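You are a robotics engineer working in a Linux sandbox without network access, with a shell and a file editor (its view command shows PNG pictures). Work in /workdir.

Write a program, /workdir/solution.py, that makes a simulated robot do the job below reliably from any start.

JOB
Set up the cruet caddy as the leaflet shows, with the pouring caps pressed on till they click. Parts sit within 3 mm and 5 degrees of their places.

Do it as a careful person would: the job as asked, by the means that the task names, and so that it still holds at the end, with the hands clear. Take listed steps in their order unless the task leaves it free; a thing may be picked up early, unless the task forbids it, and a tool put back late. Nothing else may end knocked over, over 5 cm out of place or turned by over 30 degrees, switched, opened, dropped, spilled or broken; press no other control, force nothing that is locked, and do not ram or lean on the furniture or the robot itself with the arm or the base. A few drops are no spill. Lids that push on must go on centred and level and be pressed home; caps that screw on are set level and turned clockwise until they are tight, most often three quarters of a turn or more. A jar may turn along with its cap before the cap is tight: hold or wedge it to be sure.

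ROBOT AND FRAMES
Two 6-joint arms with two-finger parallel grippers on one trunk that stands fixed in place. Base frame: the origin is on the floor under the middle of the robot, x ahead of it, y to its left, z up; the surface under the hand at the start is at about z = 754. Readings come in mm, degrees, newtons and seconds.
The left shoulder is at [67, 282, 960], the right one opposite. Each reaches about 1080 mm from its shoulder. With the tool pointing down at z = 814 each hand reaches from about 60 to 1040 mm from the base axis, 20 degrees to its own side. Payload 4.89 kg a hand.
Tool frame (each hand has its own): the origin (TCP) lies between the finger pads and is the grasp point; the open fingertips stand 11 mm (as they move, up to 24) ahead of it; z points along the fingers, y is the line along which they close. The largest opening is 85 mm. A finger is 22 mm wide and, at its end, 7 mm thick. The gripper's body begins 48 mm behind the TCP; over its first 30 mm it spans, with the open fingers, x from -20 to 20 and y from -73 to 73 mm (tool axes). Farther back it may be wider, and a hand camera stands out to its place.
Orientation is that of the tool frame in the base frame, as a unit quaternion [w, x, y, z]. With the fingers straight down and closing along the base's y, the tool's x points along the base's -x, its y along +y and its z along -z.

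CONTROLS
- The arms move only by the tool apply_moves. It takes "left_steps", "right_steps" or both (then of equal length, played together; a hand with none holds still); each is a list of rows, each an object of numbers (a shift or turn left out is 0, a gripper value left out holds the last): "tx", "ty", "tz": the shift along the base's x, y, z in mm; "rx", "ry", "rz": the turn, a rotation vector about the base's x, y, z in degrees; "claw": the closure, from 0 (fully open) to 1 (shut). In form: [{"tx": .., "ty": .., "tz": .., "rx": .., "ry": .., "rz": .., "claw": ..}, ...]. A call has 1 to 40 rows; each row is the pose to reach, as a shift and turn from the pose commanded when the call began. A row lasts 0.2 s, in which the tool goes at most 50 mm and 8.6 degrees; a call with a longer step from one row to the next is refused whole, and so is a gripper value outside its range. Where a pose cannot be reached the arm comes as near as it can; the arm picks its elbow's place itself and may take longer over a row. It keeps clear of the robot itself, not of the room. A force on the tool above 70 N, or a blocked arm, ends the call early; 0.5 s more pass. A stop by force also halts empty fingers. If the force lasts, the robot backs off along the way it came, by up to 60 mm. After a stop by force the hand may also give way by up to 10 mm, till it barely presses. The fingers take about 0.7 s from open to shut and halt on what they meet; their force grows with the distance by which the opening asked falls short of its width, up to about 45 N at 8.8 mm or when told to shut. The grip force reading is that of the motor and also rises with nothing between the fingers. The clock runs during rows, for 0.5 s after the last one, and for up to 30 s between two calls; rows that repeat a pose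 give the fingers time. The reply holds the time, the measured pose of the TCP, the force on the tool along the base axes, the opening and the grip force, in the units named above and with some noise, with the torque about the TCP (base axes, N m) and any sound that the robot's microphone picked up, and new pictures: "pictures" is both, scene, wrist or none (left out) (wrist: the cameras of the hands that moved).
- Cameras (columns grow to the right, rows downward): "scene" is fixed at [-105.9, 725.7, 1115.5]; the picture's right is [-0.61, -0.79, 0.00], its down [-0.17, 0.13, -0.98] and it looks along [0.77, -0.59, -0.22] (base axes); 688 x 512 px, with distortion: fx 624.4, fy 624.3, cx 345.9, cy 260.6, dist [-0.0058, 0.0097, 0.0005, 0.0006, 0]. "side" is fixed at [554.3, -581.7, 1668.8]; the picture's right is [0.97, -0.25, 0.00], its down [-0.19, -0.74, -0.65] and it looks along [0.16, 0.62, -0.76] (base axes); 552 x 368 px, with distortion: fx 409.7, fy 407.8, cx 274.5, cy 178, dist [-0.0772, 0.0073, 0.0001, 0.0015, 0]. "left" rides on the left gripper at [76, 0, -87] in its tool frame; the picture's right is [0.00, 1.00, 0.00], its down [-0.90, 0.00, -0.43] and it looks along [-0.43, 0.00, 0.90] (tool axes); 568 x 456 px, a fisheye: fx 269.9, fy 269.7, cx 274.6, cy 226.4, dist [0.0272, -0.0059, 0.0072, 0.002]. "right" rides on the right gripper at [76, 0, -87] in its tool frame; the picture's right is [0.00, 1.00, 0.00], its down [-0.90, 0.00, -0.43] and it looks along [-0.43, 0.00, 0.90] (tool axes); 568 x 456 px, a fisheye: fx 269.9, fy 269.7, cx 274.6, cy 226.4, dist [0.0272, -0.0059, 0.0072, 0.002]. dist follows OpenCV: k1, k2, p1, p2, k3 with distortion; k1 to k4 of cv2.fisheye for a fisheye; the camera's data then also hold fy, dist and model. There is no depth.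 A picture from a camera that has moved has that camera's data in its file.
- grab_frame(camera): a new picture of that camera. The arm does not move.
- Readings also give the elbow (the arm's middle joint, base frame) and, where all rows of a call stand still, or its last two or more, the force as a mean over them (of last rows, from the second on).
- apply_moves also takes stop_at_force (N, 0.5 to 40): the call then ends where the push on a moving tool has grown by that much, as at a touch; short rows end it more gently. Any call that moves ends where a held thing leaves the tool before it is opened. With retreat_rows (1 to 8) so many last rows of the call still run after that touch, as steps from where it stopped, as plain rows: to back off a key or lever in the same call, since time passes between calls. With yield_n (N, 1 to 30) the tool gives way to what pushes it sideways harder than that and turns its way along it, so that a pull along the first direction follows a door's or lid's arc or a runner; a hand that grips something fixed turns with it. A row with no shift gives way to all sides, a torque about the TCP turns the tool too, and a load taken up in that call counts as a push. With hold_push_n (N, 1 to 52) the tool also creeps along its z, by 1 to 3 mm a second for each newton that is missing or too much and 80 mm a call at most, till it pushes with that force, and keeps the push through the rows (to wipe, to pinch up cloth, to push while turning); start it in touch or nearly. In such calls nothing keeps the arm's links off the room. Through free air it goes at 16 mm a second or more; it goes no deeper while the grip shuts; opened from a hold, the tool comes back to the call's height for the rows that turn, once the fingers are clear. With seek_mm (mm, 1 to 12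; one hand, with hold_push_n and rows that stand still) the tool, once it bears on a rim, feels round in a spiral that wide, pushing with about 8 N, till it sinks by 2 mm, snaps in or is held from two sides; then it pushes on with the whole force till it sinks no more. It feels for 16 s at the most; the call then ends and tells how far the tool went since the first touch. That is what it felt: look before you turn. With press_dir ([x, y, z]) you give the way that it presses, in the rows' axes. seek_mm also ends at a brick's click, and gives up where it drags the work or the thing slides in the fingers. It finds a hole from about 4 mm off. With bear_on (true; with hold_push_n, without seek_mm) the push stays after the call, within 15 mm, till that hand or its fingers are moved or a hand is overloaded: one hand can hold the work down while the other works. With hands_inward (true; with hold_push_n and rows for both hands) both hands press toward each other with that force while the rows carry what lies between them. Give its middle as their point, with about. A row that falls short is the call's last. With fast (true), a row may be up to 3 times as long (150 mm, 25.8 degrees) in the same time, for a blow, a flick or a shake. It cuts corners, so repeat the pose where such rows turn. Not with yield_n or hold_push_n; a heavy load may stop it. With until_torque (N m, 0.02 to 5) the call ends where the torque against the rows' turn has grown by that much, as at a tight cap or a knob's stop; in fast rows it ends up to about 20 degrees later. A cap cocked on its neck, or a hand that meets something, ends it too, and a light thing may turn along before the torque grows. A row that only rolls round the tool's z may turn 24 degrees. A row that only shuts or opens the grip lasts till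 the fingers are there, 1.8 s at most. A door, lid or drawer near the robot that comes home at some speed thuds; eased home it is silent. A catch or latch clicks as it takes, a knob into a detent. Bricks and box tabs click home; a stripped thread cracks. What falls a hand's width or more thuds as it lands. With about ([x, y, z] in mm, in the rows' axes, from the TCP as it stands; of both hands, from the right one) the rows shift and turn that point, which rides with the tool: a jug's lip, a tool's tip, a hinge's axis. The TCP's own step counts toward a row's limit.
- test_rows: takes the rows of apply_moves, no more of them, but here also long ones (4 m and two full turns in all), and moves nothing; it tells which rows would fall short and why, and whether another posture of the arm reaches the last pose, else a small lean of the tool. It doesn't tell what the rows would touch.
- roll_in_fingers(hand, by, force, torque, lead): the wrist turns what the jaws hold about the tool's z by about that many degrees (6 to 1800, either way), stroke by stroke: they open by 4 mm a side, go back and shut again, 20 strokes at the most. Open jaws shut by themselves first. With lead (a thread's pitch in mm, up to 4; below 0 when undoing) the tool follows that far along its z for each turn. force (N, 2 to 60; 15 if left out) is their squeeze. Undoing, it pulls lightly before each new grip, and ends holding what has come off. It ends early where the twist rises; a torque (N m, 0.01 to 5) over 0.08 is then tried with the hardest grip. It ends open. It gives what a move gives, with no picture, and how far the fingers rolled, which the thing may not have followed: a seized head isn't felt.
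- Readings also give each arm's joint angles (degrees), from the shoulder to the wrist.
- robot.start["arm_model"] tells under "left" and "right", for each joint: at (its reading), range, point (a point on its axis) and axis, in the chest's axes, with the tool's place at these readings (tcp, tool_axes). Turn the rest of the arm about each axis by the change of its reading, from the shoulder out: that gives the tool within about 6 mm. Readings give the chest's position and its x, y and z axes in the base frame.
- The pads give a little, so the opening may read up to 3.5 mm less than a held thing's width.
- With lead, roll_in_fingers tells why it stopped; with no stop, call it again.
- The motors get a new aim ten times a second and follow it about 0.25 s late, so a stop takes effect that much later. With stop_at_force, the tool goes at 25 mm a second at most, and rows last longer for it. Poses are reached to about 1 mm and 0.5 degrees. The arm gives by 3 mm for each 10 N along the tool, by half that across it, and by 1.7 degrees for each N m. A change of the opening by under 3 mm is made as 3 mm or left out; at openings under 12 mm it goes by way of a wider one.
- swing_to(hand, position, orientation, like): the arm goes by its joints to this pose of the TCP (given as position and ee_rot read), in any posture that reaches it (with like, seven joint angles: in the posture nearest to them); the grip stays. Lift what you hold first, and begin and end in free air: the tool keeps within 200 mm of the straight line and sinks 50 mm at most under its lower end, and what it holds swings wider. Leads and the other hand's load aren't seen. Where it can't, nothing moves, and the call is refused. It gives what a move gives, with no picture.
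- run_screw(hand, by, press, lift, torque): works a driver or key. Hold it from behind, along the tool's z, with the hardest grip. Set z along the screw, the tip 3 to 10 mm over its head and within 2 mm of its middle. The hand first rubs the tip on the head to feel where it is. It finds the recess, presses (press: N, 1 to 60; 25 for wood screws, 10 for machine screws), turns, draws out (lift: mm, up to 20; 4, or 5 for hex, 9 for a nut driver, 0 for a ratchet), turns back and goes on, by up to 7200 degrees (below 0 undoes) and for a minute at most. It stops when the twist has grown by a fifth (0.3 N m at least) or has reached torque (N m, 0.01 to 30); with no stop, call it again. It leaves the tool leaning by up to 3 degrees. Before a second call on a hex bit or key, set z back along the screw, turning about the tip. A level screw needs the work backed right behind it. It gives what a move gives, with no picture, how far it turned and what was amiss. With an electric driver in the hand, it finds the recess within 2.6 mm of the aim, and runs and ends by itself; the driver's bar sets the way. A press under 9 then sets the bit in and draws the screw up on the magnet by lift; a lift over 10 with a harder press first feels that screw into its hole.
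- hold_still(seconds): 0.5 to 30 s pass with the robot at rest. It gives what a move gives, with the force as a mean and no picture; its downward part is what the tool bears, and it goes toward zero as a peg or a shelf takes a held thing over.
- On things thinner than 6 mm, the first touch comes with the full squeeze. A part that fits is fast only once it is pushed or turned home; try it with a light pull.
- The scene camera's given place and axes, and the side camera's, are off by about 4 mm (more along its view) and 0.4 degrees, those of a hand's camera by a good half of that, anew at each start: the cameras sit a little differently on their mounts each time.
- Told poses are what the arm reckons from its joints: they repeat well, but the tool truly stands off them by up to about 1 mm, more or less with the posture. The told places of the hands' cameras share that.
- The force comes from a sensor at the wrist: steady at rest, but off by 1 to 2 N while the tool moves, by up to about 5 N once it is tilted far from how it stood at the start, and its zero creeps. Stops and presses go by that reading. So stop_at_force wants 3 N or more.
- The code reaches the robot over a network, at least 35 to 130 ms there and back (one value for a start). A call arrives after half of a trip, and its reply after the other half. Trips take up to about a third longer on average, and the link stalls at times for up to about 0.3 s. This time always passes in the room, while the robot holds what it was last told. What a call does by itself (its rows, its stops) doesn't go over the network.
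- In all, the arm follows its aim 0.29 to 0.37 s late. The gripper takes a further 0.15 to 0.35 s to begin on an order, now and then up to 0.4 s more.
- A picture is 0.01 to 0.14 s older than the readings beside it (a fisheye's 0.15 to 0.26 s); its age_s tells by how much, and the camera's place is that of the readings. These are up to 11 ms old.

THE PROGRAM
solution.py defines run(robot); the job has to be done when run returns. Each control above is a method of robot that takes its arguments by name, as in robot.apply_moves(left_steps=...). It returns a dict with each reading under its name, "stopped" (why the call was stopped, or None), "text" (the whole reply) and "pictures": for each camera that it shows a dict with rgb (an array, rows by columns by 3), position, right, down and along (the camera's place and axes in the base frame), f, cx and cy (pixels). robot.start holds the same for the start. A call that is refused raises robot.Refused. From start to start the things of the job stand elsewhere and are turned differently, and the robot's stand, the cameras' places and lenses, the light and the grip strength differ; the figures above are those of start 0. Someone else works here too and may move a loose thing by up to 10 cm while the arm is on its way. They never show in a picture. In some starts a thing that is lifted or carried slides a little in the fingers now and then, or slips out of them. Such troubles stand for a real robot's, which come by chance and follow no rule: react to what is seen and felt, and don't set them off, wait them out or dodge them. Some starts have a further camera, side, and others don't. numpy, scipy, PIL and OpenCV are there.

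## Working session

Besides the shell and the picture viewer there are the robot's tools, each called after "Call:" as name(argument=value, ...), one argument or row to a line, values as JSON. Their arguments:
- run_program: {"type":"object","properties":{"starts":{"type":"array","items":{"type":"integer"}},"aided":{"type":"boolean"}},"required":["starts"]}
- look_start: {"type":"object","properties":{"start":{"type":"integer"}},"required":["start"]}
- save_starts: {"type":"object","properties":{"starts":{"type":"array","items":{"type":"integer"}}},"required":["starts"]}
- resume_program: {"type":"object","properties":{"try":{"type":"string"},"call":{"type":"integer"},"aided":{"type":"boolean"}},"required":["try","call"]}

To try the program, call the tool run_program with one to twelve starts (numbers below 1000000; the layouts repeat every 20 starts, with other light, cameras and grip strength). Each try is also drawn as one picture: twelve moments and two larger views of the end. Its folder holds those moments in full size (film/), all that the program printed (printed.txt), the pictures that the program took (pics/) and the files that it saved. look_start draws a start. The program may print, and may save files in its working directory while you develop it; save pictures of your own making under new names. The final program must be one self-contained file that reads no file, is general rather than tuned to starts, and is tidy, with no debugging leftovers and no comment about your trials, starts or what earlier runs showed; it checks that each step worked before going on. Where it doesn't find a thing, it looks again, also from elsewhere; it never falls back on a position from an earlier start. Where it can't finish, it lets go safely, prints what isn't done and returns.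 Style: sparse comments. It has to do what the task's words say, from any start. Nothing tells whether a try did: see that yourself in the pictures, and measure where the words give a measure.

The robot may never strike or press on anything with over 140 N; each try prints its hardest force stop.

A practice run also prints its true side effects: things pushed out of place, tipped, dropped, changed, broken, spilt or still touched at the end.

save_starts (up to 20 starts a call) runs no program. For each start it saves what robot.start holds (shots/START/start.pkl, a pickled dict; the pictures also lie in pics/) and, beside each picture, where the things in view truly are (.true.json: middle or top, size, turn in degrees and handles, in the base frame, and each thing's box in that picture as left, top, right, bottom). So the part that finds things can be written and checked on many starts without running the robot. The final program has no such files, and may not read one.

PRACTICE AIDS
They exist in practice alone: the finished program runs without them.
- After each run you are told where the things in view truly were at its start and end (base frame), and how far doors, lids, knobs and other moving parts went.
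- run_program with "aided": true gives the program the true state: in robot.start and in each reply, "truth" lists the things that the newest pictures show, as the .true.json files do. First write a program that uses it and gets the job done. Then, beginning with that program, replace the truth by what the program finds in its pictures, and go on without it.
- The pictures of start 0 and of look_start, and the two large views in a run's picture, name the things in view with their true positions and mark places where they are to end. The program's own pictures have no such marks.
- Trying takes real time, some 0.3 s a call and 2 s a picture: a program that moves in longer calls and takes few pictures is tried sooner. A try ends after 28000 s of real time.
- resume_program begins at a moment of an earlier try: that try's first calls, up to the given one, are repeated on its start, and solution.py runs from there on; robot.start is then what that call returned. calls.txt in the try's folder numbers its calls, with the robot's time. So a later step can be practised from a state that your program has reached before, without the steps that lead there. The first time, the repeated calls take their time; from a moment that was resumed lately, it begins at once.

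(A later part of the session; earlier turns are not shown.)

```bash
cd /workdir && wc -l src/*.py && sed -n 1,420p src/p4_job.py
```

```text
    46 src/debug.py
    20 src/dev_cap.py
    18 src/dev_cock.py
    33 src/dev_collect.py
    24 src/dev_drop.py
    22 src/dev_exp.py
    23 src/dev_over.py
    13 src/dev_resume.py
    26 src/dev_sign.py
    26 src/dev_swing.py
   307 src/p1_geom.py
   463 src/p2_vision.py
   185 src/p3_arm.py
   919 src/p4_job.py
  2125 total


# ---------------------------------------------------------------- the leaflet's parts and their grasps

Part = collections.namedtuple("Part", "shape colour host place mouth play")
Pinch = collections.namedtuple("Pinch", "point across width depth squeeze cost", defaults=[FIRM, 0.0])
Grasp = collections.namedtuple("Grasp", "tool width squeeze cost headroom")
Plan = collections.namedtuple("Plan", "cost arm grasp start goal")
NO_PLAN = Plan(np.inf, None, None, None, None)
X, Y, Z = (1, 0, 0), (0, 1, 0), (0, 0, 1)

# In the leaflet's order. A place is in the host's frame; the mouth is the height over it at which
# the part enters, and the play is the room that it has there.
PARTS = {
    "long divider": Part(LONG_DIVIDER, "wood", "caddy", frame(0, -9.5, FLOOR), 38, 0.9),
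    "short divider": Part(SHORT_DIVIDER, "wood", "caddy", frame(-14, -9.5, FLOOR, rz=90), 38, 0.9),
    "number sign": Part(SIGN, "wood", "caddy", frame(0, 70, FLOOR), 38, 0.9),
    "vinegar cruet": Part(CRUET, "white", "caddy", frame(-48, -43.5, FLOOR), 52, 3),
    "soy cruet": Part(CRUET, "black", "caddy", frame(-48, 24.5, FLOOR), 52, 3),
    "blue cap": Part(CAP, "blue", "vinegar cruet", frame(z=90), 10, 1.3),
    "red cap": Part(CAP, "red", "soy cruet", frame(z=90), 10, 1.3),
    "chilli pot": Part(POT, "green", "caddy", frame(34, -43.5, FLOOR), 52, 3),
    "wipes carton": Part(CARTON, "orange", "caddy", frame(34, 24.5, FLOOR), 52, 3),
    "pot lid": Part(LID, "green", "chilli pot", frame(z=53), 7, 1.1),
}
PLATES = (LONG_DIVIDER, SHORT_DIVIDER, SIGN)
PAD = np.array(list(itertools.product(spaced(-11, 11, 1), [0], spaced(-30, 0, 1))))
SPARE = 15.0  # the cost of the pinches that are meant for things that have fallen over
MAKESHIFT = 300.0  # and of those that only serve to fish a thing out


def spare_pinches(*xs):
    return [Pinch((x, 0, 26), across, width, depth, cost=SPARE)
            for x in xs for across, width, depth in ((Y, 6, 12), (Z, 52, 2.5), (Z, 52, 9))]


PINCHES = {
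    LONG_DIVIDER: [Pinch((3, 0, 35), Y, 6, 17), *spare_pinches(-69, -44, 12, 44, 69)],
    SHORT_DIVIDER: [Pinch((18, 0, 35), Y, 6, 17), *spare_pinches(-56, -28, 28, 56)],
    SIGN: [Pinch((0, 0, 120), Y, 8, 21), *(Pinch((34, 0, z), Y, 8, 16, cost=SPARE) for z in (25, 70))],
    CRUET: [Pinch((0, 0, 60), Y, 49, 6), Pinch((0, 0, 25), Y, 49, 12, cost=SPARE)],
    CAP: [Pinch((0, 0, 10), Y, 34, 7.5), Pinch((0, 0, 8), Y, 34, 11, cost=SPARE),
          Pinch((0, 0, 22), Y, 8, 2, cost=MAKESHIFT), Pinch((0, 0, 8), frame(rx=28)[:3, 1], 37, 6, cost=MAKESHIFT)],
    POT: [Pinch((0, 24.3, 50), Y, 4, 9), Pinch((37.3, 0, 50), X, 4, 9), Pinch((0, 0, 57), X, 78, 3, cost=40),
          Pinch((0, 0, 20), Y, 52, 10, cost=SPARE), Pinch((0, 0, 20), X, 78, 10, cost=40)],
    CARTON: [Pinch((0, 0, 69), X, 80, 6, GENTLE), Pinch((0, 0, 60), Y, 50, 10, GENTLE),
             Pinch((0, 0, 25), X, 80, 6, GENTLE, SPARE), Pinch((0, 0, 25), Y, 50, 6, GENTLE, SPARE)],
    LID: [*(Pinch((0, 0, 22), frame(rz=yaw)[:3, 0], 21, 7) for yaw in range(0, 180, 30)),
          Pinch((0, 0, 9), Y, 52, 8, cost=SPARE), Pinch((0, 0, 9), X, 78, 8, cost=40)],
}


def symmetries(shape):
    step = 15 if shape.round else 360 if shape is LONG_DIVIDER else 180
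    return [frame(rz=yaw) for yaw in range(0, 360, step)]


@functools.lru_cache(None)
def grasps(shape):
    """The ways to hold a shape: the tool's pose in its frame, and how far back the fingers are clear of it."""
    found = []
    for pinch, swing, flip in itertools.product(PINCHES[shape], range(0, 360, 15), (1, -1)):
        across = flip * np.array(pinch.across, float)
        along = frame(0, 0, 0, *(across * swing))[:3, :3] @ (np.array(X) if across[2] else -UP)
        corner = 11 * min(abs(np.sin(np.radians(swing))), abs(np.cos(np.radians(swing))))
        tool = np.eye(4)
        tool[:3] = np.c_[np.cross(across, along), across, along,
                         pinch.point + along * (pinch.depth - corner - fingertip(pinch.width))]
        skin = apply(inv(tool), shape.skin)
        headroom = fingertip(pinch.width) - skin[np.abs(skin[:, 0]) < 25, 2].min() + 12
        grasp = Grasp(tool, pinch.width, pinch.squeeze, pinch.cost, headroom)
        pad = apply(tool, PAD + (0, -50, fingertip(pinch.width)))
        contact = shape.hides(pad, apply(tool, np.array([0, 1e5, 0]))).sum()
        gap = shape.distance(apply(tool, hand_shape(round(loose(grasp))).skin)).min()
        if contact > 90 and gap > 2 or pinch.cost == MAKESHIFT and swing == 0:
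            found.append(grasp)
    return found


def grasps_for(thing, mouth, lean):
    """The grasps that can put the thing at its pose with the hand leaning by less than so much."""
    return [grasp for grasp in grasps(thing.shape)
            if angle((thing.pose @ grasp.tool)[:3, 2], -UP) < lean and not (mouth and grasp.cost == MAKESHIFT)]


def gap_between(giving, taking, twin):
    """How near two hands come to each other while one takes a thing from the other."""
    gap, theirs = 12, twin @ taking.tool
    for ours, widths in ((giving.width, (taking.width, wide(taking))), (loose(giving), (taking.width,))):
        hand = Thing("hand", hand_shape(round(ours)), pose=giving.tool)
        for width, way in itertools.product(widths, (0, 20 * giving.tool[:3, 2], -20 * theirs[:3, 2])):
            gap = clearance(apply(theirs, hand_shape(round(width)).skin) + way, [hand], gap)
            if gap < 3:
                return 0
    return gap


def nearest_twin(shape, goal, pose):
    """Of the poses in which the shape looks as at the goal, the one turned least from this pose."""
    yaw = yaw_of(inv(goal) @ pose)
    step = 360 / len(symmetries(shape))
    return goal @ frame(rz=yaw if shape.round else step * round(yaw / step))


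def tipping_arc(length, gap):
    """Where the fingertips go, seen from the foot of a wall, to push a flat plate to it and up on its edge.

    They push a little too far all the way, which keeps the plate on them: first the wall gives, then the arm.
    """
    corners = [frame(length + ahead, 0, 4.5, ry=10) for ahead in range(gap + 20, 0, -4)]
    for tilt in np.linspace(0, 90, 31):
        sine, cosine, reach = np.sin(np.radians(tilt)), np.cos(np.radians(tilt)), length - 3 * ramp(tilt, 45, 70)
        foot = 4 * sine - 4 - 10 * ramp(tilt, 0, 45)
        corners.append(frame(foot + reach * cosine, 0, 4.5 * cosine + reach * sine, ry=10 - tilt / 9))
    return [corner @ frame(11) for corner in corners]


def is_at(thing, goal, beside, turned):
    goal = nearest_twin(thing.shape, goal, thing.pose)
    off = thing.centre - thing.at(goal).centre
    return norm(off[:2]) < beside and abs(off[2]) < 4 and norm(turn_of(inv(goal) @ thing.pose)) < turned


# ---------------------------------------------------------------- the job

WORK_AREA = ((330, 1150), (-620, 620))
SURVEY = {"left": [(480, 140, -25, 0), (740, 150, -15, 8), (740, 420, -10, 5), (500, 420, 15, 0)],
          "right": [(480, -100, 25, 0), (780, -90, 20, 8), (800, -340, 0, 8), (480, -370, -15, 0)]}
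SURVEY_HEIGHT = 335
PARKING = {"left": (400, 500), "right": (400, -500)}
MIDDLE = (550, 0)
ANY_HEIGHT = (20, 20, 20, 0.02, 0.02, 20)
CLOSE_UP = (20, 20, 1, 0.02, 0.02, 20)
SEATED = (5, 5, 0.02, 0.01, 0.01, 5)
ASKEW = (5, 5, 3, 0.5, 0.5, 0.5)
IN_HAND = (0.25,) * 6
SURE, POSSIBLE = 0.55, 0.3
SURE_OF = {"wood": 0.75, "black": 0.5}  # the caddy's grain can pass for a plate
SPIRAL = np.array(sorted(itertools.product(range(-2, 3), repeat=2), key=lambda step: np.hypot(*step))[:21], float)
MOST_LEAN = 72
SPREAD = 60  # the opening with which two fingertips slide and tip the sign
TRIES = 14


class Job:
    def __init__(self, robot):
        self.arms = [Arm(robot, "right"), Arm(robot, "left")]
        self.table = 754.0  # as the task gives it, until the cameras have measured it
        self.knows_table = False
        self.things = {name: Thing(name, part.shape, part.colour) for name, part in PARTS.items()}
        self.lost = set(PARTS)
        self.just_found = set()
        self.handled = set()
        self.placed = set()
        self.tries = collections.Counter()
        self.misses = []  # widths and poses of the tool with which a grasp has failed

    # -------- what stands where

    def others(self, *names):
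        away = {*names, *self.lost, *(arm.held.name for arm in self.arms if arm.held)}
        return [thing for name, thing in self.things.items() if name not in away]

    def goal(self, name):
        return self.things[PARTS[name].host].pose @ PARTS[name].place

    def seated(self, name, beside=9.0, turned=12.0):
        known = name not in self.lost and self.things[PARTS[name].host].pose is not None
        return known and is_at(self.things[name], self.goal(name), beside, turned)

    def done(self, name):
        # A plate that is down in its slot is held there more closely than it can be measured.
        return name in self.placed and self.seated(name, 4.0 if PARTS[name].shape in PLATES else 2.4, 4.0)

    def riders(self, host):
        return [thing.name for thing in self.others()
                if thing.name in PARTS and PARTS[thing.name].host == host and self.seated(thing.name)]

    def stack(self, name):
        return [name] + [above for rider in self.riders(name) for above in self.stack(rider)]

    def note(self, thing):
        """Keeps a thing's new pose, and moves what it bears along."""
        for rider in map(self.things.get, self.riders(thing.name)):
            self.note(rider.at(thing.pose @ inv(self.things[thing.name].pose) @ rider.pose))
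        self.things[thing.name] = thing
        self.lost.discard(thing.name)

    def lose(self, name):
        self.lost.add(name)
        return Trouble(f"the {name} is not where it was")

    def room(self, points, things, enough=25.0):
        return min(clearance(points, things, enough), points[:, 2].min() - self.table + 6)

    # -------- moving about

    def other(self, arm):
        return self.arms[arm is self.arms[0]]

    def arm_for(self, spot):
        return self.arms[int(spot[1] > 0)]

    def park(self, arm):
        parking = frame(*PARKING[arm.name], self.table + SURVEY_HEIGHT) @ DOWN
        if norm(arm.pose[:3, 3] - parking[:3, 3]) > 30:
            self.travel(arm, parking)

    def sweep(self, arm, tool, opening):
        return np.vstack([arm.body(tool, opening)] + [thing.skin for thing in arm.load(tool)])

    def travel(self, arm, end):
        """Up, across and down, over all that stands on the table."""
        start, things = arm.pose, self.others()
        step, opening = (30, arm.opening) if arm.held else (44, OPEN)
        lowest = [self.sweep(arm, pose, opening)[:, 2].min() - self.table for pose in (start, end)]
        ways = []
        for height in range(135, 340, 25):
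            up, over = (arm.within_reach(raised(pose, max(0, height - low))) for pose, low in zip((start, end), lowest))
            across = arm.line(up, over, step)
            ways.append((min(self.room(self.sweep(arm, pose, opening), things) for pose in across), up, across))
            if ways[-1][0] >= 24:
                break
        _, up, across = max(ways, key=first)
        if norm(across[-1][:3, 3] - end[:3, 3]) > 1:
            across += arm.line(across[-1], end, step)
        if norm(up[:3, 3] - start[:3, 3]) > 1:
            arm.go(up, step)
        arm.follow(across, None if arm.held else OPEN)

    def viewpoint(self, arm, target, yaw, lean, distance):
        """A clear pose from which the hand's camera looks at the target."""
        tool = frame(*target, rz=heading(target - arm.shoulder) + yaw) @ frame(ry=-lean) @ DOWN
        for distance in np.arange(distance, 520, 20):
            pose = arm.within_reach(tool @ frame(0.2 * distance - 76, 0, 87 - 0.98 * distance))
            if self.room(self.sweep(arm, pose, OPEN), self.others()) >= 20:
                break
        return pose

    def look_at(self, arm, target, sides):
        """Pictures of the target from sides given as (yaw, lean, distance)."""
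        self.park(self.other(arm))
        views = []
        for side in sides[::1 if arm.posture(arm.pose)[2] < 0 else -1]:
            self.travel(arm, self.viewpoint(arm, target, *side))
            views.append(arm.look())
        return views

    def survey(self, aside=0):
        views = []
        for arm in self.arms:
            self.park(self.other(arm))
            for x, y, yaw, lean in SURVEY[arm.name]:
                spot = frame(x - 40 * aside, y + 45 * aside * arm.side, self.table + SURVEY_HEIGHT,
                             rz=yaw + 35 * aside * arm.side)
                self.travel(arm, arm.within_reach(spot @ frame(ry=-lean) @ DOWN))
                views.append(arm.look())
        return views

    # -------- finding

    def get_to_know_the_table(self, aside):
        """Finds the caddy, calibrates both cameras on it, and notes what else stands about."""
        for arm in self.arms:
            arm.camera = Camera()
            arm.lift(self.table + SURVEY_HEIGHT - arm.pose[2, 3], 30)
        views = self.survey(aside)
        for arm in self.arms:
            calibrate(arm.camera, views)
        score, caddy = search(Thing("caddy", CADDY, "wood"), frame(z=self.table), views, WORK_AREA, [], ANY_HEIGHT)
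        LOG('caddy', score, caddy and caddy.pose)
        if score < SURE:
            raise Trouble("the caddy is nowhere to be seen")
        self.table = caddy.pose[2, 3]
        self.note(caddy)
        _, leaflet = search(Thing("leaflet", LEAFLET, "white"), raised(LEAFLET_LEAN, self.table), views,
                            WORK_AREA, [caddy], CLOSE_UP)
        if leaflet:
            self.note(leaflet)
            self.note(Thing("easel", EASEL, pose=leaflet.pose @ inv(LEAFLET_LEAN)))
        self.table = np.mean([self.calibrate_on_caddy(arm, views) for arm in self.arms[::-1]])
        for name in sorted(PARTS, key=lambda name: -PARTS[name].shape.radius):
            score, found = self.standing(name, views, WORK_AREA)
            if score >= POSSIBLE:
                self.note_found(found)
        self.just_found.clear()
        self.knows_table = True

    def calibrate_on_caddy(self, arm, views):
        """Returns the height of the table as that arm's camera sees it."""
        caddy = self.things["caddy"]
        close = self.look_at(arm, caddy.centre, [(-80, 0, 270), (0, 30, 310), (80, 0, 270)])
        caddy, = calibrate(arm.camera, views + close, [caddy])
        LOG('calib', arm.name, arm.camera.fix, arm.camera.zoom, caddy.pose, likeness(caddy, close))
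        if min(likeness(caddy, [view]) for view in close) < SURE:
            raise self.lose("caddy")
        self.note(caddy)
        return caddy.pose[2, 3]

    def note_found(self, thing):
        self.note(thing)
        self.just_found.add(thing.name)
        rest = f"rest of the {thing.name}"
        if thing.shape in PLATES and thing.name not in self.handled and not self.seated(thing.name):
            self.note(Thing(rest, rest_shape(thing.shape), "black", thing.pose))

    def standing(self, name, views, area):
        """The likeness and the pose of what is most like the thing standing in the area."""
        thing, others = self.things[name], self.others(*self.stack(name))
        if thing.shape in PLATES:
            others = [other for other in others if not other.name.startswith("rest")]
        score, found = search(thing, frame(z=self.table + REST_FLOOR * (thing.shape in PLATES)), views, area, others)
        LOG('standing', name, score, found and found.pose)
        return score, found

    def anyhow(self, name, views, area, hint=None):
        """The same for the thing in any pose."""
        score, found = self.standing(name, views, area)
        if name in PARTS:
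            others = self.others(*self.stack(name))
            hints = [guess.pose for guess in (found, hint) if guess]
            hints += [self.goal(name)] if PARTS[name].host not in self.lost else []
            score, found = search_fallen(self.things[name], views, area, self.table, others, hints)
            LOG('anyhow', name, score, found.centre - self.table * UP, angle(found.pose[:3, 2], UP))
            if angle(found.pose[:3, 2], UP) < 150 / found.shape.radius:
                level = found.at(frame(*found.centre, rz=yaw_of(found.pose)) @ frame(*-found.shape.centre))
                found = fit(level, views, self.others(name), CLOSE_UP, FINE)
        return score, found

    def look_round(self, thing, distance, reach):
        name, spot = thing.name, thing.centre
        anew = wrap(120 * self.tries[name]) / 5
        sides = [(yaw + anew, lean, distance) for yaw, lean in ((-80, 15), (0, 25), (80, 15))]
        views = self.look_at(self.arm_for(spot), np.r_[spot[:2], self.table + 20], sides)
        for other in self.others(name):
            movable = other.shape is CADDY or other.name in PARTS and not self.seated(other.name)
            if movable and norm((other.centre - spot)[:2]) < reach + other.shape.radius + 40:
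                self.follow_nudge(other, views)
        return self.anyhow(name, views, around(spot, reach), thing)

    def follow_nudge(self, thing, views):
        """Keeps a pose nearby if the views bear it out much better than the one that is known."""
        others = self.others(*self.stack(thing.name))
        before = likeness(thing, views, others)
        seen = fit(thing, views, others, ON_TABLE, (12, *COARSE))
        if thing.shape is CADDY and before < SURE:
            _, seen = self.standing(thing.name, views, around(thing.centre, 160))
        if seen and likeness(seen, views, others) > max(SURE, before + 0.2):
            LOG('nudged', thing.name, inv(thing.pose) @ seen.pose)
            self.note(seen)

    def find(self, name):
        """Looks round where the thing was last, then all over the table, and closely at what may be it."""
        best = POSSIBLE, None
        for aside in (None, 0, (-1) ** self.tries[name]):
            if aside is not None:
                _, found = self.anyhow(name, self.survey(aside), WORK_AREA)
            elif self.things[name].pose is not None:
                _, found = self.look_round(self.things[name], 330, 160)
            else:
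                continue
            best = max(best, self.look_closely(found), key=first)
            if best[0] > SURE_OF.get(self.things[name].colour, SURE):
                break
        if not best[1]:
            raise Trouble(f"the {name} is nowhere to be seen")
        self.note_found(best[1])

    def look_closely(self, guess):
        for _ in range(2):
            if guess:
                spot = guess.centre
                score, guess = self.look_round(guess, 160 + guess.shape.radius, 40)
                if score < POSSIBLE or norm(guess.centre - spot) < 80:
                    return score, guess
        return 0.0, None

    def track(self, thing, views, slack, enough=SURE):
        """Keeps and returns the thing as the views show it, unless the last one fails to bear it out."""
        others = self.others(thing.name)
        seen = fit(thing, views, others, slack)
        if slack is SEATED and likeness(seen, views, others) < SURE:
            seen = max(seen, fit(thing, views, others, slack, WIDE), key=lambda guess: likeness(guess, views, others))
        score = likeness(seen, views[-1:], others)
        LOG('track', thing.name, inv(thing.pose) @ seen.pose, score)
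        if score < (POSSIBLE if thing.name in self.just_found else enough):
            raise self.lose(thing.name)
        self.note(seen.at(nearest_twin(thing.shape, seen.pose, self.things[thing.name].pose)))
        return seen

    def track_caddy(self, views):
        caddy = self.things["caddy"]
        self.track(caddy.at(frame(*caddy.pose[:2, 3], self.table, rz=yaw_of(caddy.pose))), views, CLOSE_UP, 0.62)

    def sits_down(self, thing, views):
        """Whether the views show the thing at this height rather than caught on an edge or down on the table."""
        others = self.others(thing.name)
        rivals = [fit(thing.at(raised(thing.pose, up)), views, others, SEATED) for up in (-FLOOR, 9, 18, 26, 38)]
        LOG('height', thing.name, likeness(thing, views, others), [likeness(guess, views, others) for guess in rivals])
        to_beat = max(likeness(guess, views, others) - 0.05 for guess in rivals)
        return likeness(thing, views, others) > max(to_beat, SURE_OF.get(thing.colour, SURE))

    def inspect(self, arm, names):
        """Measures from above how the parts sit; a cap or lid also shows where the part under it is."""
        target = np.mean([self.things[name].centre for name in names], axis=0)
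        views = self.look_at(arm, np.r_[target[:2], self.table + 60], [(-90, 0, 200), (0, 15, 210), (90, 0, 200)])
        self.track_caddy(views)
        for name in names:
            part = PARTS[name]
            thing = self.track(self.things[name], views, SEATED, POSSIBLE)
            if not self.sits_down(thing, views):
                raise self.lose(name)
            LOG('sits', name, inv(self.things['caddy'].pose) @ thing.pose, inv(nearest_twin(thing.shape, self.goal(name), thing.pose)) @ thing.pose)
            if part.host != "caddy" and self.seated(name):
                host = self.things[part.host]
                self.things[part.host] = host.at(nearest_twin(host.shape, thing.pose @ inv(part.place), host.pose))

    # -------- planning

    def hold_cost(self, arm, thing, grasp, opening, rise):
```

```bash
cd /workdir && sed -n 420,919p src/p4_job.py
```

```text
    def hold_cost(self, arm, thing, grasp, opening, rise):
        tool = thing.pose @ grasp.tool
        lean = angle(tool[:3, 2], -UP)
        if lean > MOST_LEAN or not all(map(arm.reaches, (tool, raised(tool, rise), tool @ frame(z=-grasp.headroom)))):
            return np.inf
        body, others = arm.body(tool, opening), self.others(thing.name)
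        room = min(self.room(body - back * tool[:3, 2], others, 12) for back in (0, 20, 45))
        crowded = norm(body[:, :2] - PARKING[self.other(arm).name]).min() < 125
        if room < -1 or crowded or body[:, 2].min() < self.table - 0.5:
            return np.inf
        elbow_room = self.room(body[body[:, 2] > body[:, 2].min() + 15], others)
        span, _, roll = arm.posture(tool)
        eye = apply(tool, np.array([76.0, 0, -87 - grasp.headroom]))
        blind = np.mean(np.any([other.hides(thing.skin[::9] + rise * UP / 2, eye) for other in others], 0))
        missed = sum(width == grasp.width and norm((miss - tool)[:3, 3]) < 15 and angle(miss[:3, 2], tool[:3, 2]) < 20
                     for width, miss in self.misses)
        return (sum(weight / max(gap, 1) + 20 * max(1 - gap, 0) for weight, gap in ((20, room), (40, elbow_room)))
                + lean / 3 + 10 * ramp(span, 720, FULL_SPAN) + 5 * ramp(abs(roll), 130, 166) + abs(roll) / 90
                + 15 * blind + (20 * missed if missed < 3 else np.inf) + grasp.cost)

    def best_twin(self, arm, thing, grasp, opening, rise):
        """The cost and the pose that suit the grasp best, of all in which the thing looks the same."""
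        poses = [thing.pose @ twin for twin in symmetries(thing.shape)]
        costs = [self.hold_cost(arm, thing.at(pose), grasp, opening, rise) for pose in poses]
        return min(costs), poses[np.argmin(costs)]

    def takings(self, thing, wanted):
        """Plans without a goal: the wanted grasps with which an arm can take the thing where it is."""
        for arm, grasp in itertools.product(self.arms, wanted):
            cost, start = self.best_twin(arm, thing, grasp, wide(grasp), 35)
            if cost < np.inf:
                yield Plan(cost, arm, grasp, start, None)

    def with_goal(self, plan, thing, mouth):
        cost, goal = self.best_twin(plan.arm, thing, plan.grasp, loose(plan.grasp), mouth + 45)
        return plan._replace(cost=plan.cost + cost, goal=goal)

    def plan(self, thing, goal, mouth, lean=5):
        """The best arm and grasp to bring the thing to the goal; its cost is infinite if there are none."""
        takings = self.takings(thing, grasps_for(thing.at(goal), mouth, lean))
        return min((self.with_goal(plan, thing.at(goal), mouth) for plan in takings), key=first, default=NO_PLAN)

    def bare_spots(self, name):
        """Places on the table with room for the thing, first those that both arms reach."""
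        spots = sorted(itertools.product(range(440, 830, 40), range(-440, 450, 40)),
                       key=lambda spot: norm(np.subtract(spot, MIDDLE) * (0.5, 1)))
        for room in (110, 80, 60):
            for x, y in spots:
                if clearance(np.array([[x, y, self.table + z] for z in (5, 50)]), self.others(name), room) >= room:
                    yield frame(x, y, self.table)

    def stands(self, name):
        """Places to stand the thing: its rest if it has one, then the table."""
        if f"rest of the {name}" in self.things:
            yield self.things[f"rest of the {name}"].pose
        yield from self.bare_spots(name)

    def relay(self, thing, goal, mouth):
        """The plan to a place on the table from which the thing can be taken anew, with the cost of both legs."""
        plans = [NO_PLAN]
        for spot in itertools.islice(self.stands(thing.name), 0, 30, 3):
            for yaw in [0] if thing.shape.round else range(0, 180, 30):
                there = self.plan(thing, spot @ frame(rz=yaw), 0, lean=50)
                if there.cost < np.inf:
                    onward = self.plan(thing.at(there.goal), goal, mouth)
                    plans.append(there._replace(cost=there.cost + onward.cost))
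            if min(plans, key=first).cost < np.inf:
                break
        return min(plans, key=first)

    def meetings(self, thing, give, take):
        """The two plans joined at poses in the air where both hands lean in and stay clear of each other."""
        for twin in symmetries(thing.shape)[::6 if thing.shape.round else 1]:
            ours, theirs = give.grasp.tool[:3, 2], (twin @ take.grasp.tool)[:3, 2]
            gap = 55 < angle(ours, theirs) < 125 and gap_between(give.grasp, take.grasp, twin)
            for yaw in (0, -30, 30) if gap else ():
                up, left = -unit(ours + theirs), give.arm.side * unit(theirs - ours)
                stance = frame(0, 0, 0, *turn_of(np.array([np.cross(left, up), left, up])))
                air = frame(*MIDDLE, self.table + 220, rz=yaw) @ stance @ frame(*-thing.shape.centre)
                cost = (give.cost + take.cost + 120 / gap + self.hold_cost(give.arm, thing.at(air), give.grasp, OPEN, 0)
                        + self.hold_cost(take.arm, thing.at(air @ twin), take.grasp, OPEN, 0))
                if cost < np.inf:
                    yield give._replace(cost=cost, goal=air), take._replace(start=air @ twin)

    def hand_over(self, thing, goal, mouth, lean):
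        """Two plans: one hand takes the thing as it lies, the other takes it from that one to the goal."""
        gives = self.takings(thing, grasps(thing.shape))
        takes = [self.with_goal(Plan(0, arm, grasp, None, None), thing.at(goal), mouth)
                 for arm in self.arms for grasp in grasps_for(thing.at(goal), mouth, lean)]
        pairs = sorted(((give.cost + take.cost, give, take) for give in gives for take in takes
                        if give.arm is not take.arm and take.cost < np.inf), key=first)
        routes = (route for _, give, take in pairs for route in self.meetings(thing, give, take))
        return min(itertools.islice(routes, 60), key=lambda route: route[0].cost, default=(NO_PLAN,))

    def routes(self, thing, goal, mouth):
        """Ways to get the thing on, the simplest first. Each is one plan, or two that meet in the air."""
        yield self.plan(thing, goal, mouth),
        if mouth:
            yield self.hand_over(thing, goal, mouth, 5) if thing.shape in PLATES else (self.relay(thing, goal, mouth),)
            for spot in itertools.islice(self.stands(thing.name), 0, 10, 4):
                yield self.hand_over(thing, spot, 0, 50)

    def plan_shift(self, thing):
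        """The plan that carries the thing to a bare place, lying as it does."""
        lying = frame(*-thing.centre[:2], -thing.skin[:, 2].min()) @ thing.pose
        spots = (spot for spot in self.bare_spots(thing.name) if norm(spot[:2, 3] - thing.centre[:2]) > 80)
        return min((self.plan(thing, spot @ frame(rz=yaw) @ lying, 0, MOST_LEAN)
                    for spot in itertools.islice(spots, 0, 10, 4) for yaw in range(0, 360, 90)), key=first)

    def room_after_sliding(self, thing, motions):
        """The room round the thing after these motions over the table, or None if something is in the way."""
        in_caddy = abs(thing.skin[:, 2].min() - self.table - FLOOR) < 3
        skin = np.maximum(thing.skin, (-np.inf, -np.inf, self.table + (30 if in_caddy else 4)))
        rooms = [clearance(apply(motion, skin), self.others(thing.name), 40) for motion in motions]
        return rooms[-1] if min(rooms) > min(rooms[0], 2) - 2 and rooms[-1] > -1 else None

    def plan_drag(self, thing):
        """The arm and the first and last pose of its shut hand that slide the thing into the open."""
        others, skin, drags = self.others(thing.name), thing.skin, []
        top, leads = (skin, [0.7]) if thing.shape in PLATES else (skin[skin[:, 2] > skin[:, 2].max() - 2], [0, 0.7])
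        axis = heading(thing.pose[:3, 2])
        bearings = axis + np.arange(0, 360, 180 if thing.shape is CRUET else 15)  # sideways, a cruet would roll
        for bearing, way in itertools.product(bearings, (10, 20, 30, 60, 120)):
            shifts = np.outer(np.arange(0, way + 1, 10), frame(rz=bearing)[:3, 0])
            room = self.room_after_sliding(thing, [frame(*shift) for shift in shifts])
            if room is not None:
                drags.append((0.1 * norm((thing.centre + shifts[-1])[:2] - MIDDLE) + 0.05 * way - room, shifts))
        for _, shifts in sorted(drags, key=first):
            ahead, options = top[np.argmax(top @ shifts[-1])] - top.mean(0), []
            for arm, lead, yaw, lean in itertools.product(self.arms, leads, (0, 90, -90), 20 * SPIRAL[:9]):
                tool = frame(*top.mean(0) + lead * ahead, *lean) @ frame(rz=yaw) @ DOWN @ frame(z=-fingertip(0) - 3)
                if arm.reaches(raised(tool, 40)) and arm.reaches(moved(tool, shifts[-1])):
                    room = min(self.room(arm.body(tool, 0) + shift, others) for shift in shifts)
                    if room > 1.5:
                        options.append((50 / room + 5 * lead + norm(lean) / 5, arm, tool, moved(tool, shifts[-1])))
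            if options:
                return min(options, key=first)[1:]
        raise Trouble(f"no hand can take the {thing.name} where it is")

    def walls(self):
        """Frames along the foot of the caddy and of the dividers' rest, with x pointing away from them."""
        for thing, side, part in itertools.product(self.others(), range(4), np.linspace(-0.3, 0.3, 7)):
            if thing.name in ("caddy", "rest of the long divider", "rest of the short divider"):
                depth, width = np.roll(thing.shape.size[:2], side)
                yield thing.pose @ frame(rz=90 * side) @ frame(depth / 2, part * width, thing.shape.bounds[0, 2])

    def tippings(self, sign):
        """Ways to slide a flat sign before a wall and tip it up there: cost, arm and the poses for both."""
        others, bearing = self.others(sign.name), heading(sign.pose[:3, 2])
        for wall, gap, turn in itertools.product(self.walls(), range(5, 90, 20), (0, 90, -90)):
            length, spin = SIGN.size[0 if turn else 2], wrap(yaw_of(wall) + turn - bearing)
            start, end = frame(*sign.centre, rz=yaw_of(wall) - spin), wall @ frame(gap + length / 2, 0, 4)
            way = [between(start, end, part) for part in np.linspace(0, 1, 8)]
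            if self.room_after_sliding(sign, [pose @ inv(start) for pose in (*way, end @ frame(3 - gap))]) is None:
                continue
            for arm, flip in itertools.product(self.arms, (0, 180)):
                hand = frame(rz=flip) @ DOWN @ frame(z=-fingertip(SPREAD))
                sliding = [pose @ raised(hand, 7) for pose in way]
                tipping = [wall @ pose @ hand for pose in tipping_arc(length, gap)]
                if all(map(arm.reaches, sliding + tipping)) and all(
                        self.room(arm.body(tool, SPREAD), others) > 3 for tool in sliding + tipping[::4]):
                    yield norm((end - start)[:2, 3]) + abs(spin), arm, sliding, tipping

    # -------- handling

    def pick(self, name, plan, slack):
        arm, grasp, thing, views = plan.arm, plan.grasp, self.things[name].at(plan.start), []
        ready = grasp.tool @ frame(z=-grasp.headroom)
        self.travel(arm, arm.within_reach(thing.pose @ ready @ frame(z=-60)))
        roomy = self.room(arm.body(thing.pose @ ready, OPEN), self.others()) > 8
        for opening in (OPEN if roomy else wide(grasp), wide(grasp)):
            views.append(arm.look())
            thing = self.track(thing, views, slack, 0.2 if slack is IN_HAND else 0.5)
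            arm.follow([arm.pose] * 3 + arm.line(arm.pose, thing.pose @ ready, 30), opening, stop_at_force=12)
        scores = [likeness(guess, views, self.others(name)) for guess in look_alikes(thing)]
        if slack is CLOSE_UP and name not in self.just_found and max(scores) > scores[0]:
            raise self.lose(name)
        self.just_found.discard(name)
        start, arm.grasp = arm.pose, grasp
        if arm.feel(start[:3, 2], [(grasp.headroom, 5)]):
            if norm((arm.pose - start)[:3, 3]) < grasp.headroom - 6:
                arm.go(start)
                raise self.lose(name)
            arm.go(arm.pose @ frame(z=-1))
        holds, view = arm.pinch(grasp), arm.look()
        LOG('grip', arm.opening, arm.reply[arm.name + '_gripper_force'])
        # The jaws centre the thing and turn it flat; the rest stays as it was seen.
        off = inv(view.tool) @ thing.pose @ grasp.tool
        arm.held = thing.at(frame(off[0, 3], 0, off[2, 3], ry=turn_of(off)[1]) @ inv(grasp.tool))
        load, = arm.load(view.tool)
        LOG('held', likeness(load, [view], self.others()))
        if not holds or grasp.cost < MAKESHIFT and likeness(load, [view], self.others()) < 0.2:
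            arm.release()
            raise self.lose(name)
        arm.sighted, arm.source = as_sighted(load, view, self.others()), load.pose
        self.handled.add(name)
        self.placed.discard(name)

    def take(self, name, route, rise):
        self.park(self.other(route[0].arm))
        self.misses.append((route[0].grasp.width, route[0].start @ route[0].grasp.tool))
        upright = angle(route[0].start[:3, 2], UP) < 1
        self.pick(name, route[0], SEATED if self.seated(name) else CLOSE_UP if upright else ASKEW)
        self.misses.clear()
        route[0].arm.lift(rise)
        if len(route) > 1:
            self.pass_over(name, *route)

    def pass_over(self, name, give, take):
        giver = give.arm
        self.travel(giver, give.goal @ inv(giver.held.pose))
        giver.check_load()
        self.note(giver.hand)
        try:
            self.pick(name, take, IN_HAND)
        finally:
            del self.things[giver.hand.name]
        giver.release()
        giver.go(giver.pose @ frame(z=-40))
        self.park(giver)

    def touch_down(self, arm, tool, opening):
        self.park(self.other(arm))
        self.travel(arm, arm.within_reach(tool @ frame(z=-100)))
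        arm.grip(opening)
        arm.go(raised(tool, 12), 15)
        arm.feel(-UP, [(tool[2, 3] - self.table, 1)], 4)

    def drag(self, thing, arm, start, end, opening=0):
        """Slides a thing with the fingertips on top of it."""
        LOG('drag', (end - start)[:2, 3], yaw_of(end @ inv(start)))
        self.touch_down(arm, start, opening)
        poses = arm.line(arm.pose, end @ inv(start) @ arm.pose, 5, 4)
        arm.drive(poses, hold_push_n=6, press_dir=[0, 0, -1], stop_at_force=25)
        self.things[thing.name] = thing.at(end @ inv(start) @ thing.pose)
        arm.go(arm.within_reach(arm.pose @ frame(z=-100)))

    def tip_up(self, arm, poses):
        LOG('== tip')
        self.touch_down(arm, poses[0], SPREAD)
        over = (arm.pose - poses[0])[2, 3] + 1
        LOG('over', over)
        if over < 4:
            self.lost.add("caddy")
            arm.drive([raised(pose, over) for pose in poses])
        arm.lift(40, 5)

    def make_room(self, thing):
        """Gets a thing that no hand can take to its place into the open, or else what stands close by."""
        flat_sign = thing.shape is SIGN and thing.centre[2] < self.table + 7
        tipping = min(self.tippings(thing), key=first, default=None) if flat_sign else None
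        near = [other for other in self.others(thing.name)
                if other.name in PARTS and other.shape not in PLATES and not self.seated(other.name)
                and clearance(thing.skin, [other], 40) < 40]
        for other in () if tipping else (thing, *near):
            plan = self.plan_shift(other)
            if plan.cost < np.inf:
                LOG('== shift', other.name, plan.cost)
                self.take(other.name, [plan], 30)
                return self.put_aside(plan.arm, plan.goal)
        self.lost.add(thing.name)
        if not tipping:
            return self.drag(thing, *self.plan_drag(thing))
        way, arm, sliding, poses = tipping
        return self.tip_up(arm, poses) if way < 20 else self.drag(thing, arm, sliding[0], sliding[-1], SPREAD)

    def follow_slide(self, arm, load, tool, view, slides, slack, least):
        """Looks how far the load has sunk and swung in the jaws, and keeps that if it is at least so much."""
        others = self.others()
        room = self.room(load.skin, others)
        if view.camera is not arm.camera:
            others.append(arm.hand)
        pivot = frame(*apply(tool, (fingertip(arm.opening) - 10) * UP), rz=heading(tool[:3, 1]) - 90)
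        guesses = {(sunk, swing): load.at(pivot @ frame(z=-sunk, ry=swing) @ inv(pivot) @ load.pose)
                   for sunk, swing in slides
                   if sunk <= 0 or self.room(load.skin - sunk * UP, others, 0) > min(room, 0) - 2}
        fits = {slide: fit(guess, [view], others, slack, COARSE[1:], pivot) for slide, guess in guesses.items()}
        scores = {slide: likeness(seen, [view], others) - 0.05 * any(slide) for slide, seen in fits.items()}
        seen = fits[max(scores, key=scores.get)]
        motion = inv(pivot) @ seen.pose @ inv(load.pose) @ pivot
        LOG('load', motion, scores[0, 0], max(scores.values()))
        if max(scores.values()) > POSSIBLE and np.hypot(norm(motion[:3, 3]), 3 * turn_of(motion)[1]) > least:
            if arm.held.shape is not CAP:
                seen = fit(seen, [view], others, (*slack[:4], 1, slack[5]), FINE, pivot)
            motion = inv(pivot) @ seen.pose @ inv(load.pose) @ pivot
            LOG('SLID', motion)
            slide = frame(motion[0, 3], 0, motion[2, 3], ry=turn_of(motion)[1])
            arm.held = arm.held.at(inv(tool) @ pivot @ slide @ inv(pivot) @ load.pose)

    def watch_load(self, arm):
        view = arm.look()
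        arm.check_load()
        if arm.held.shape not in PLATES:
            load = Thing(arm.held.name, arm.sighted, arm.held.colour, view.tool @ arm.held.pose)
            swing = 0.01 if arm.held.shape in (CAP, LID) else 0.3
            slides = [(sunk, 0) for sunk in range(-3, int(arm.grasp.headroom) - 9, 3)]
            self.follow_slide(arm, load, view.tool, view, slides, (0.03, 0.03, 6, 0.01, swing, 0.01), 1.7)
        return view

    def watch_from_aside(self, arm):
        """A plate stands edge on to its own hand's camera, so the other hand looks how it hangs."""
        helper, tool = self.other(arm), arm.pose
        load, = arm.load(tool)
        busy = cKDTree(self.sweep(arm, tool, arm.opening))
        poses = [self.viewpoint(helper, load.centre, -helper.side * yaw, 45, 340) for yaw in range(0, 91, 15)]
        poses = [pose for pose in poses if helper.reaches(pose) and busy.query(helper.body(pose, OPEN))[0].min() > 70]
        LOG('aside', len(poses))
        if poses:
            face_on = [min(0.6, abs(unit(pose[:3, 3] - load.centre) @ tool[:3, 1])) for pose in poses]
            self.travel(helper, poses[np.argmax(face_on)])
            slides = itertools.product(range(-21, 37, 3), range(-15, 16, 5))
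            self.follow_slide(arm, load, tool, helper.look(), slides, (4, 0.2, 6, 0.01, 3, 0.01), 4)
            self.park(helper)

    def set_down(self, arm, goal, mouth, play, wary=False):
        """Lowers the load to the goal, tapping round for the opening where it lands on an edge."""
        deepest, shifts = np.inf, []
        while True:
            height = (arm.pose @ arm.held.pose - goal)[2, 3]
            touched = arm.feel(-UP, [(11, 0.8), (height - 5, 2), (height + 30, 1)], 4)
            height = (arm.pose @ arm.held.pose - goal)[2, 3]
            LOG('lowered', height, (inv(goal) @ arm.pose @ arm.held.pose))
            arm.check_load()
            if height < (min(0.4 * mouth, 9) or 9):
                return touched
            if wary and height < mouth - 10:  # a plate with one end on the rim swings in the jaws
                return False
            inside = height < min(mouth, RIM - FLOOR) - 19  # it may have slid down in the jaws
            if height < deepest - 5:
                deepest, shifts = height, list(play * np.diff(SPIRAL[:5] if inside else SPIRAL, axis=0))
            if not shifts:
                return inside
            clear = raised(arm.pose, 3)
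            arm.follow([clear, clear, moved(clear, goal[:3, :2] @ shifts.pop(0))])

    def let_go(self, arm, goal):
        thing = arm.held.at(goal)
        arm.release()
        self.note(thing)

    def put_aside(self, arm, goal):
        """Stands the load on the table or, if it is a plate, in its rest."""
        self.travel(arm, raised(goal, 60) @ inv(arm.held.pose))
        self.watch_load(arm)
        if arm.held.shape in PLATES:
            self.watch_from_aside(arm)
        arm.go(raised(goal, 20) @ inv(arm.held.pose), 15)
        self.set_down(arm, goal, 0, 1)
        self.let_go(arm, goal)

    def hover(self, arm, name, height):
        """Carries the load over its place, following the caddy if that was moved; returns the place in the host."""
        part = PARTS[name]
        for _ in range(3):
            cost, goal = self.best_twin(arm, arm.held.at(self.goal(name)), arm.grasp, loose(arm.grasp), height)
            if cost == np.inf:
                break
            place = inv(self.things[part.host].pose) @ goal
            self.park(self.other(arm))
            self.travel(arm, raised(goal, height) @ inv(arm.held.pose))
            view = self.watch_load(arm)
            try:
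                self.track_caddy([view])
                return place
            except Trouble:
                self.find("caddy")
        raise Trouble(f"the {name} cannot be brought over its place")

    def put_in(self, arm, name, place, mouth):
        part = PARTS[name]
        for wary in (True, True, True, False) if part.shape in PLATES else (False, False):
            if part.shape in PLATES:
                self.watch_from_aside(arm)
            goal = self.things[part.host].pose @ place
            arm.go(raised(goal, mouth + 5) @ inv(arm.held.pose), 15)
            view = self.watch_load(arm)
            self.track_caddy([view])
            goal = self.things[part.host].pose @ place
            arm.go(raised(goal, mouth + 4) @ inv(view.tool @ arm.held.pose) @ arm.pose, 15)
            if self.set_down(arm, goal, mouth, part.play, wary):
                if part.shape is LID:
                    # Centred in the caddy, the lid draws the pot along.
                    shift = (self.goal(part.host) - self.things[part.host].pose)[:3, 3] * (1, 1, 0)
                    arm.go(moved(arm.pose, shift + 0.5 * UP))
                    goal = moved(goal, shift)
                return self.let_go(arm, goal)
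            arm.lift(mouth + 45 - (arm.pose @ arm.held.pose - goal)[2, 3])
        self.lost |= {part.host, "long divider"} if part.shape is SHORT_DIVIDER else {part.host}
        raise Trouble(f"the {name} does not go in")

    def press(self, arm, name):
        """Presses on the cap with a fingertip each side of its spout; tells whether it clicked home."""
        arm.grip(14)
        if not arm.feel(-UP, [(arm.grasp.headroom - 5, 2)], 5):
            raise self.lose(name)
        for _ in range(12):
            home = arm.clicked or arm.force[2] > 50
            if home:
                break
            arm.drive([raised(arm.pose, -3)] * 3)
            LOG('press', arm.pose[2, 3] - self.table, arm.force, arm.clicked)
        arm.drive([raised(arm.pose, up) for up in range(4, 50, 4)])
        return home

    def advance(self, name):
        """Brings a part one move nearer to sitting in its place."""
        for missing in ("caddy", name):
            if missing in self.lost:
                self.find(missing)
        if self.done(name):
            return
        if PARTS[name].shape is POT and self.seated(name):
            name = self.stack(name)[-1]
        part, thing, goal = PARTS[name], self.things[name], self.goal(name)
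        mouth = 0 if self.seated(name) else part.mouth
        route = next((route for route in self.routes(thing, goal, mouth) if route[0].cost < np.inf), None)
        LOG('==', name, mouth, [(plan.cost, plan.arm.name, plan.grasp.width, angle((plan.start @ plan.grasp.tool)[:3, 2], -UP), angle((plan.goal @ plan.grasp.tool)[:3, 2], -UP)) for plan in route or ()])
        if route:
            self.take(name, route, 30 if mouth else 4)
            if is_at(thing.at(route[-1].goal), goal, 1, 1):
                self.seat(name, route[-1], mouth)
            else:
                LOG('relay')
                self.put_aside(route[-1].arm, route[-1].goal)
        elif mouth:
            self.make_room(thing)
        else:
            self.placed.add(name)

    def seat(self, name, plan, mouth):
        """Puts the held part in its place and measures it there; with no mouth it is only set straight."""
        part, arm = PARTS[name], plan.arm
        if mouth:
            place = self.hover(arm, name, mouth + 45)
        else:
            place = inv(self.things[part.host].pose) @ nearest_twin(part.shape, self.goal(name), plan.start)
        arm.clicked = False
        self.put_in(arm, name, place, mouth)
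        if part.shape is not CAP or self.press(arm, name):
            self.placed.add(name)
        self.inspect(arm, self.stack(name)[-1:])
        self.just_found.clear()
        if (mouth or self.tries[name] < 4) and part.play > 2 and not self.seated(name, 1.6, 2.5):
            self.placed.discard(name)

    def free_the_hands(self):
        """Notes what has slipped out, and puts down what is still held."""
        for arm in self.arms:
            if arm.held and not arm.holds:
                self.things[arm.held.name], = arm.load(arm.pose)
                self.lost.add(arm.held.name)
                arm.held = None
        for arm in self.arms:
            if arm.held:
                spots = itertools.islice(self.stands(arm.held.name), 0, 40, 4)
                twins = (self.best_twin(arm, arm.held.at(spot), arm.grasp, loose(arm.grasp), 50) for spot in spots)
                self.park(self.other(arm))
                name = arm.held.name
                self.put_aside(arm, next((pose for cost, pose in twins if cost < np.inf), arm.source))
                self.lost.add(name)

    def check_all(self):
        if "caddy" in self.lost:
            self.find("caddy")
        on_top = [name for name in PARTS if name != "long divider" and not self.riders(name)]
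        self.inspect(self.arm_for(self.things["caddy"].centre), on_top)

    def work(self):
        checked = False
        while True:
            name = next((name for name in PARTS if not self.done(name)), None)
            self.tries[name] += 1
            if self.tries[name] > TRIES or checked and not name:
                return
            try:
                checked = False
                self.free_the_hands()
                if not self.knows_table:
                    self.get_to_know_the_table(aside=self.tries[name] % 3 - 1)
                elif name:
                    self.advance(name)
                else:
                    self.check_all()
                    checked = True
            except Trouble as trouble:
                print(f"Trying again: {trouble}")
                LOG('TROUBLE', trouble)

    def withdraw(self):
        for step in [self.free_the_hands] * 3 + [functools.partial(self.park, arm) for arm in self.arms] * 2:
            with contextlib.suppress(Trouble):
                step()


def run(robot):
    job = Job(robot)
    job.work()
    job.withdraw()
    undone = [name for name in PARTS if not job.done(name)]
    print(f"Not done: {', '.join(undone)}" if undone else "The caddy is set up.")
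```

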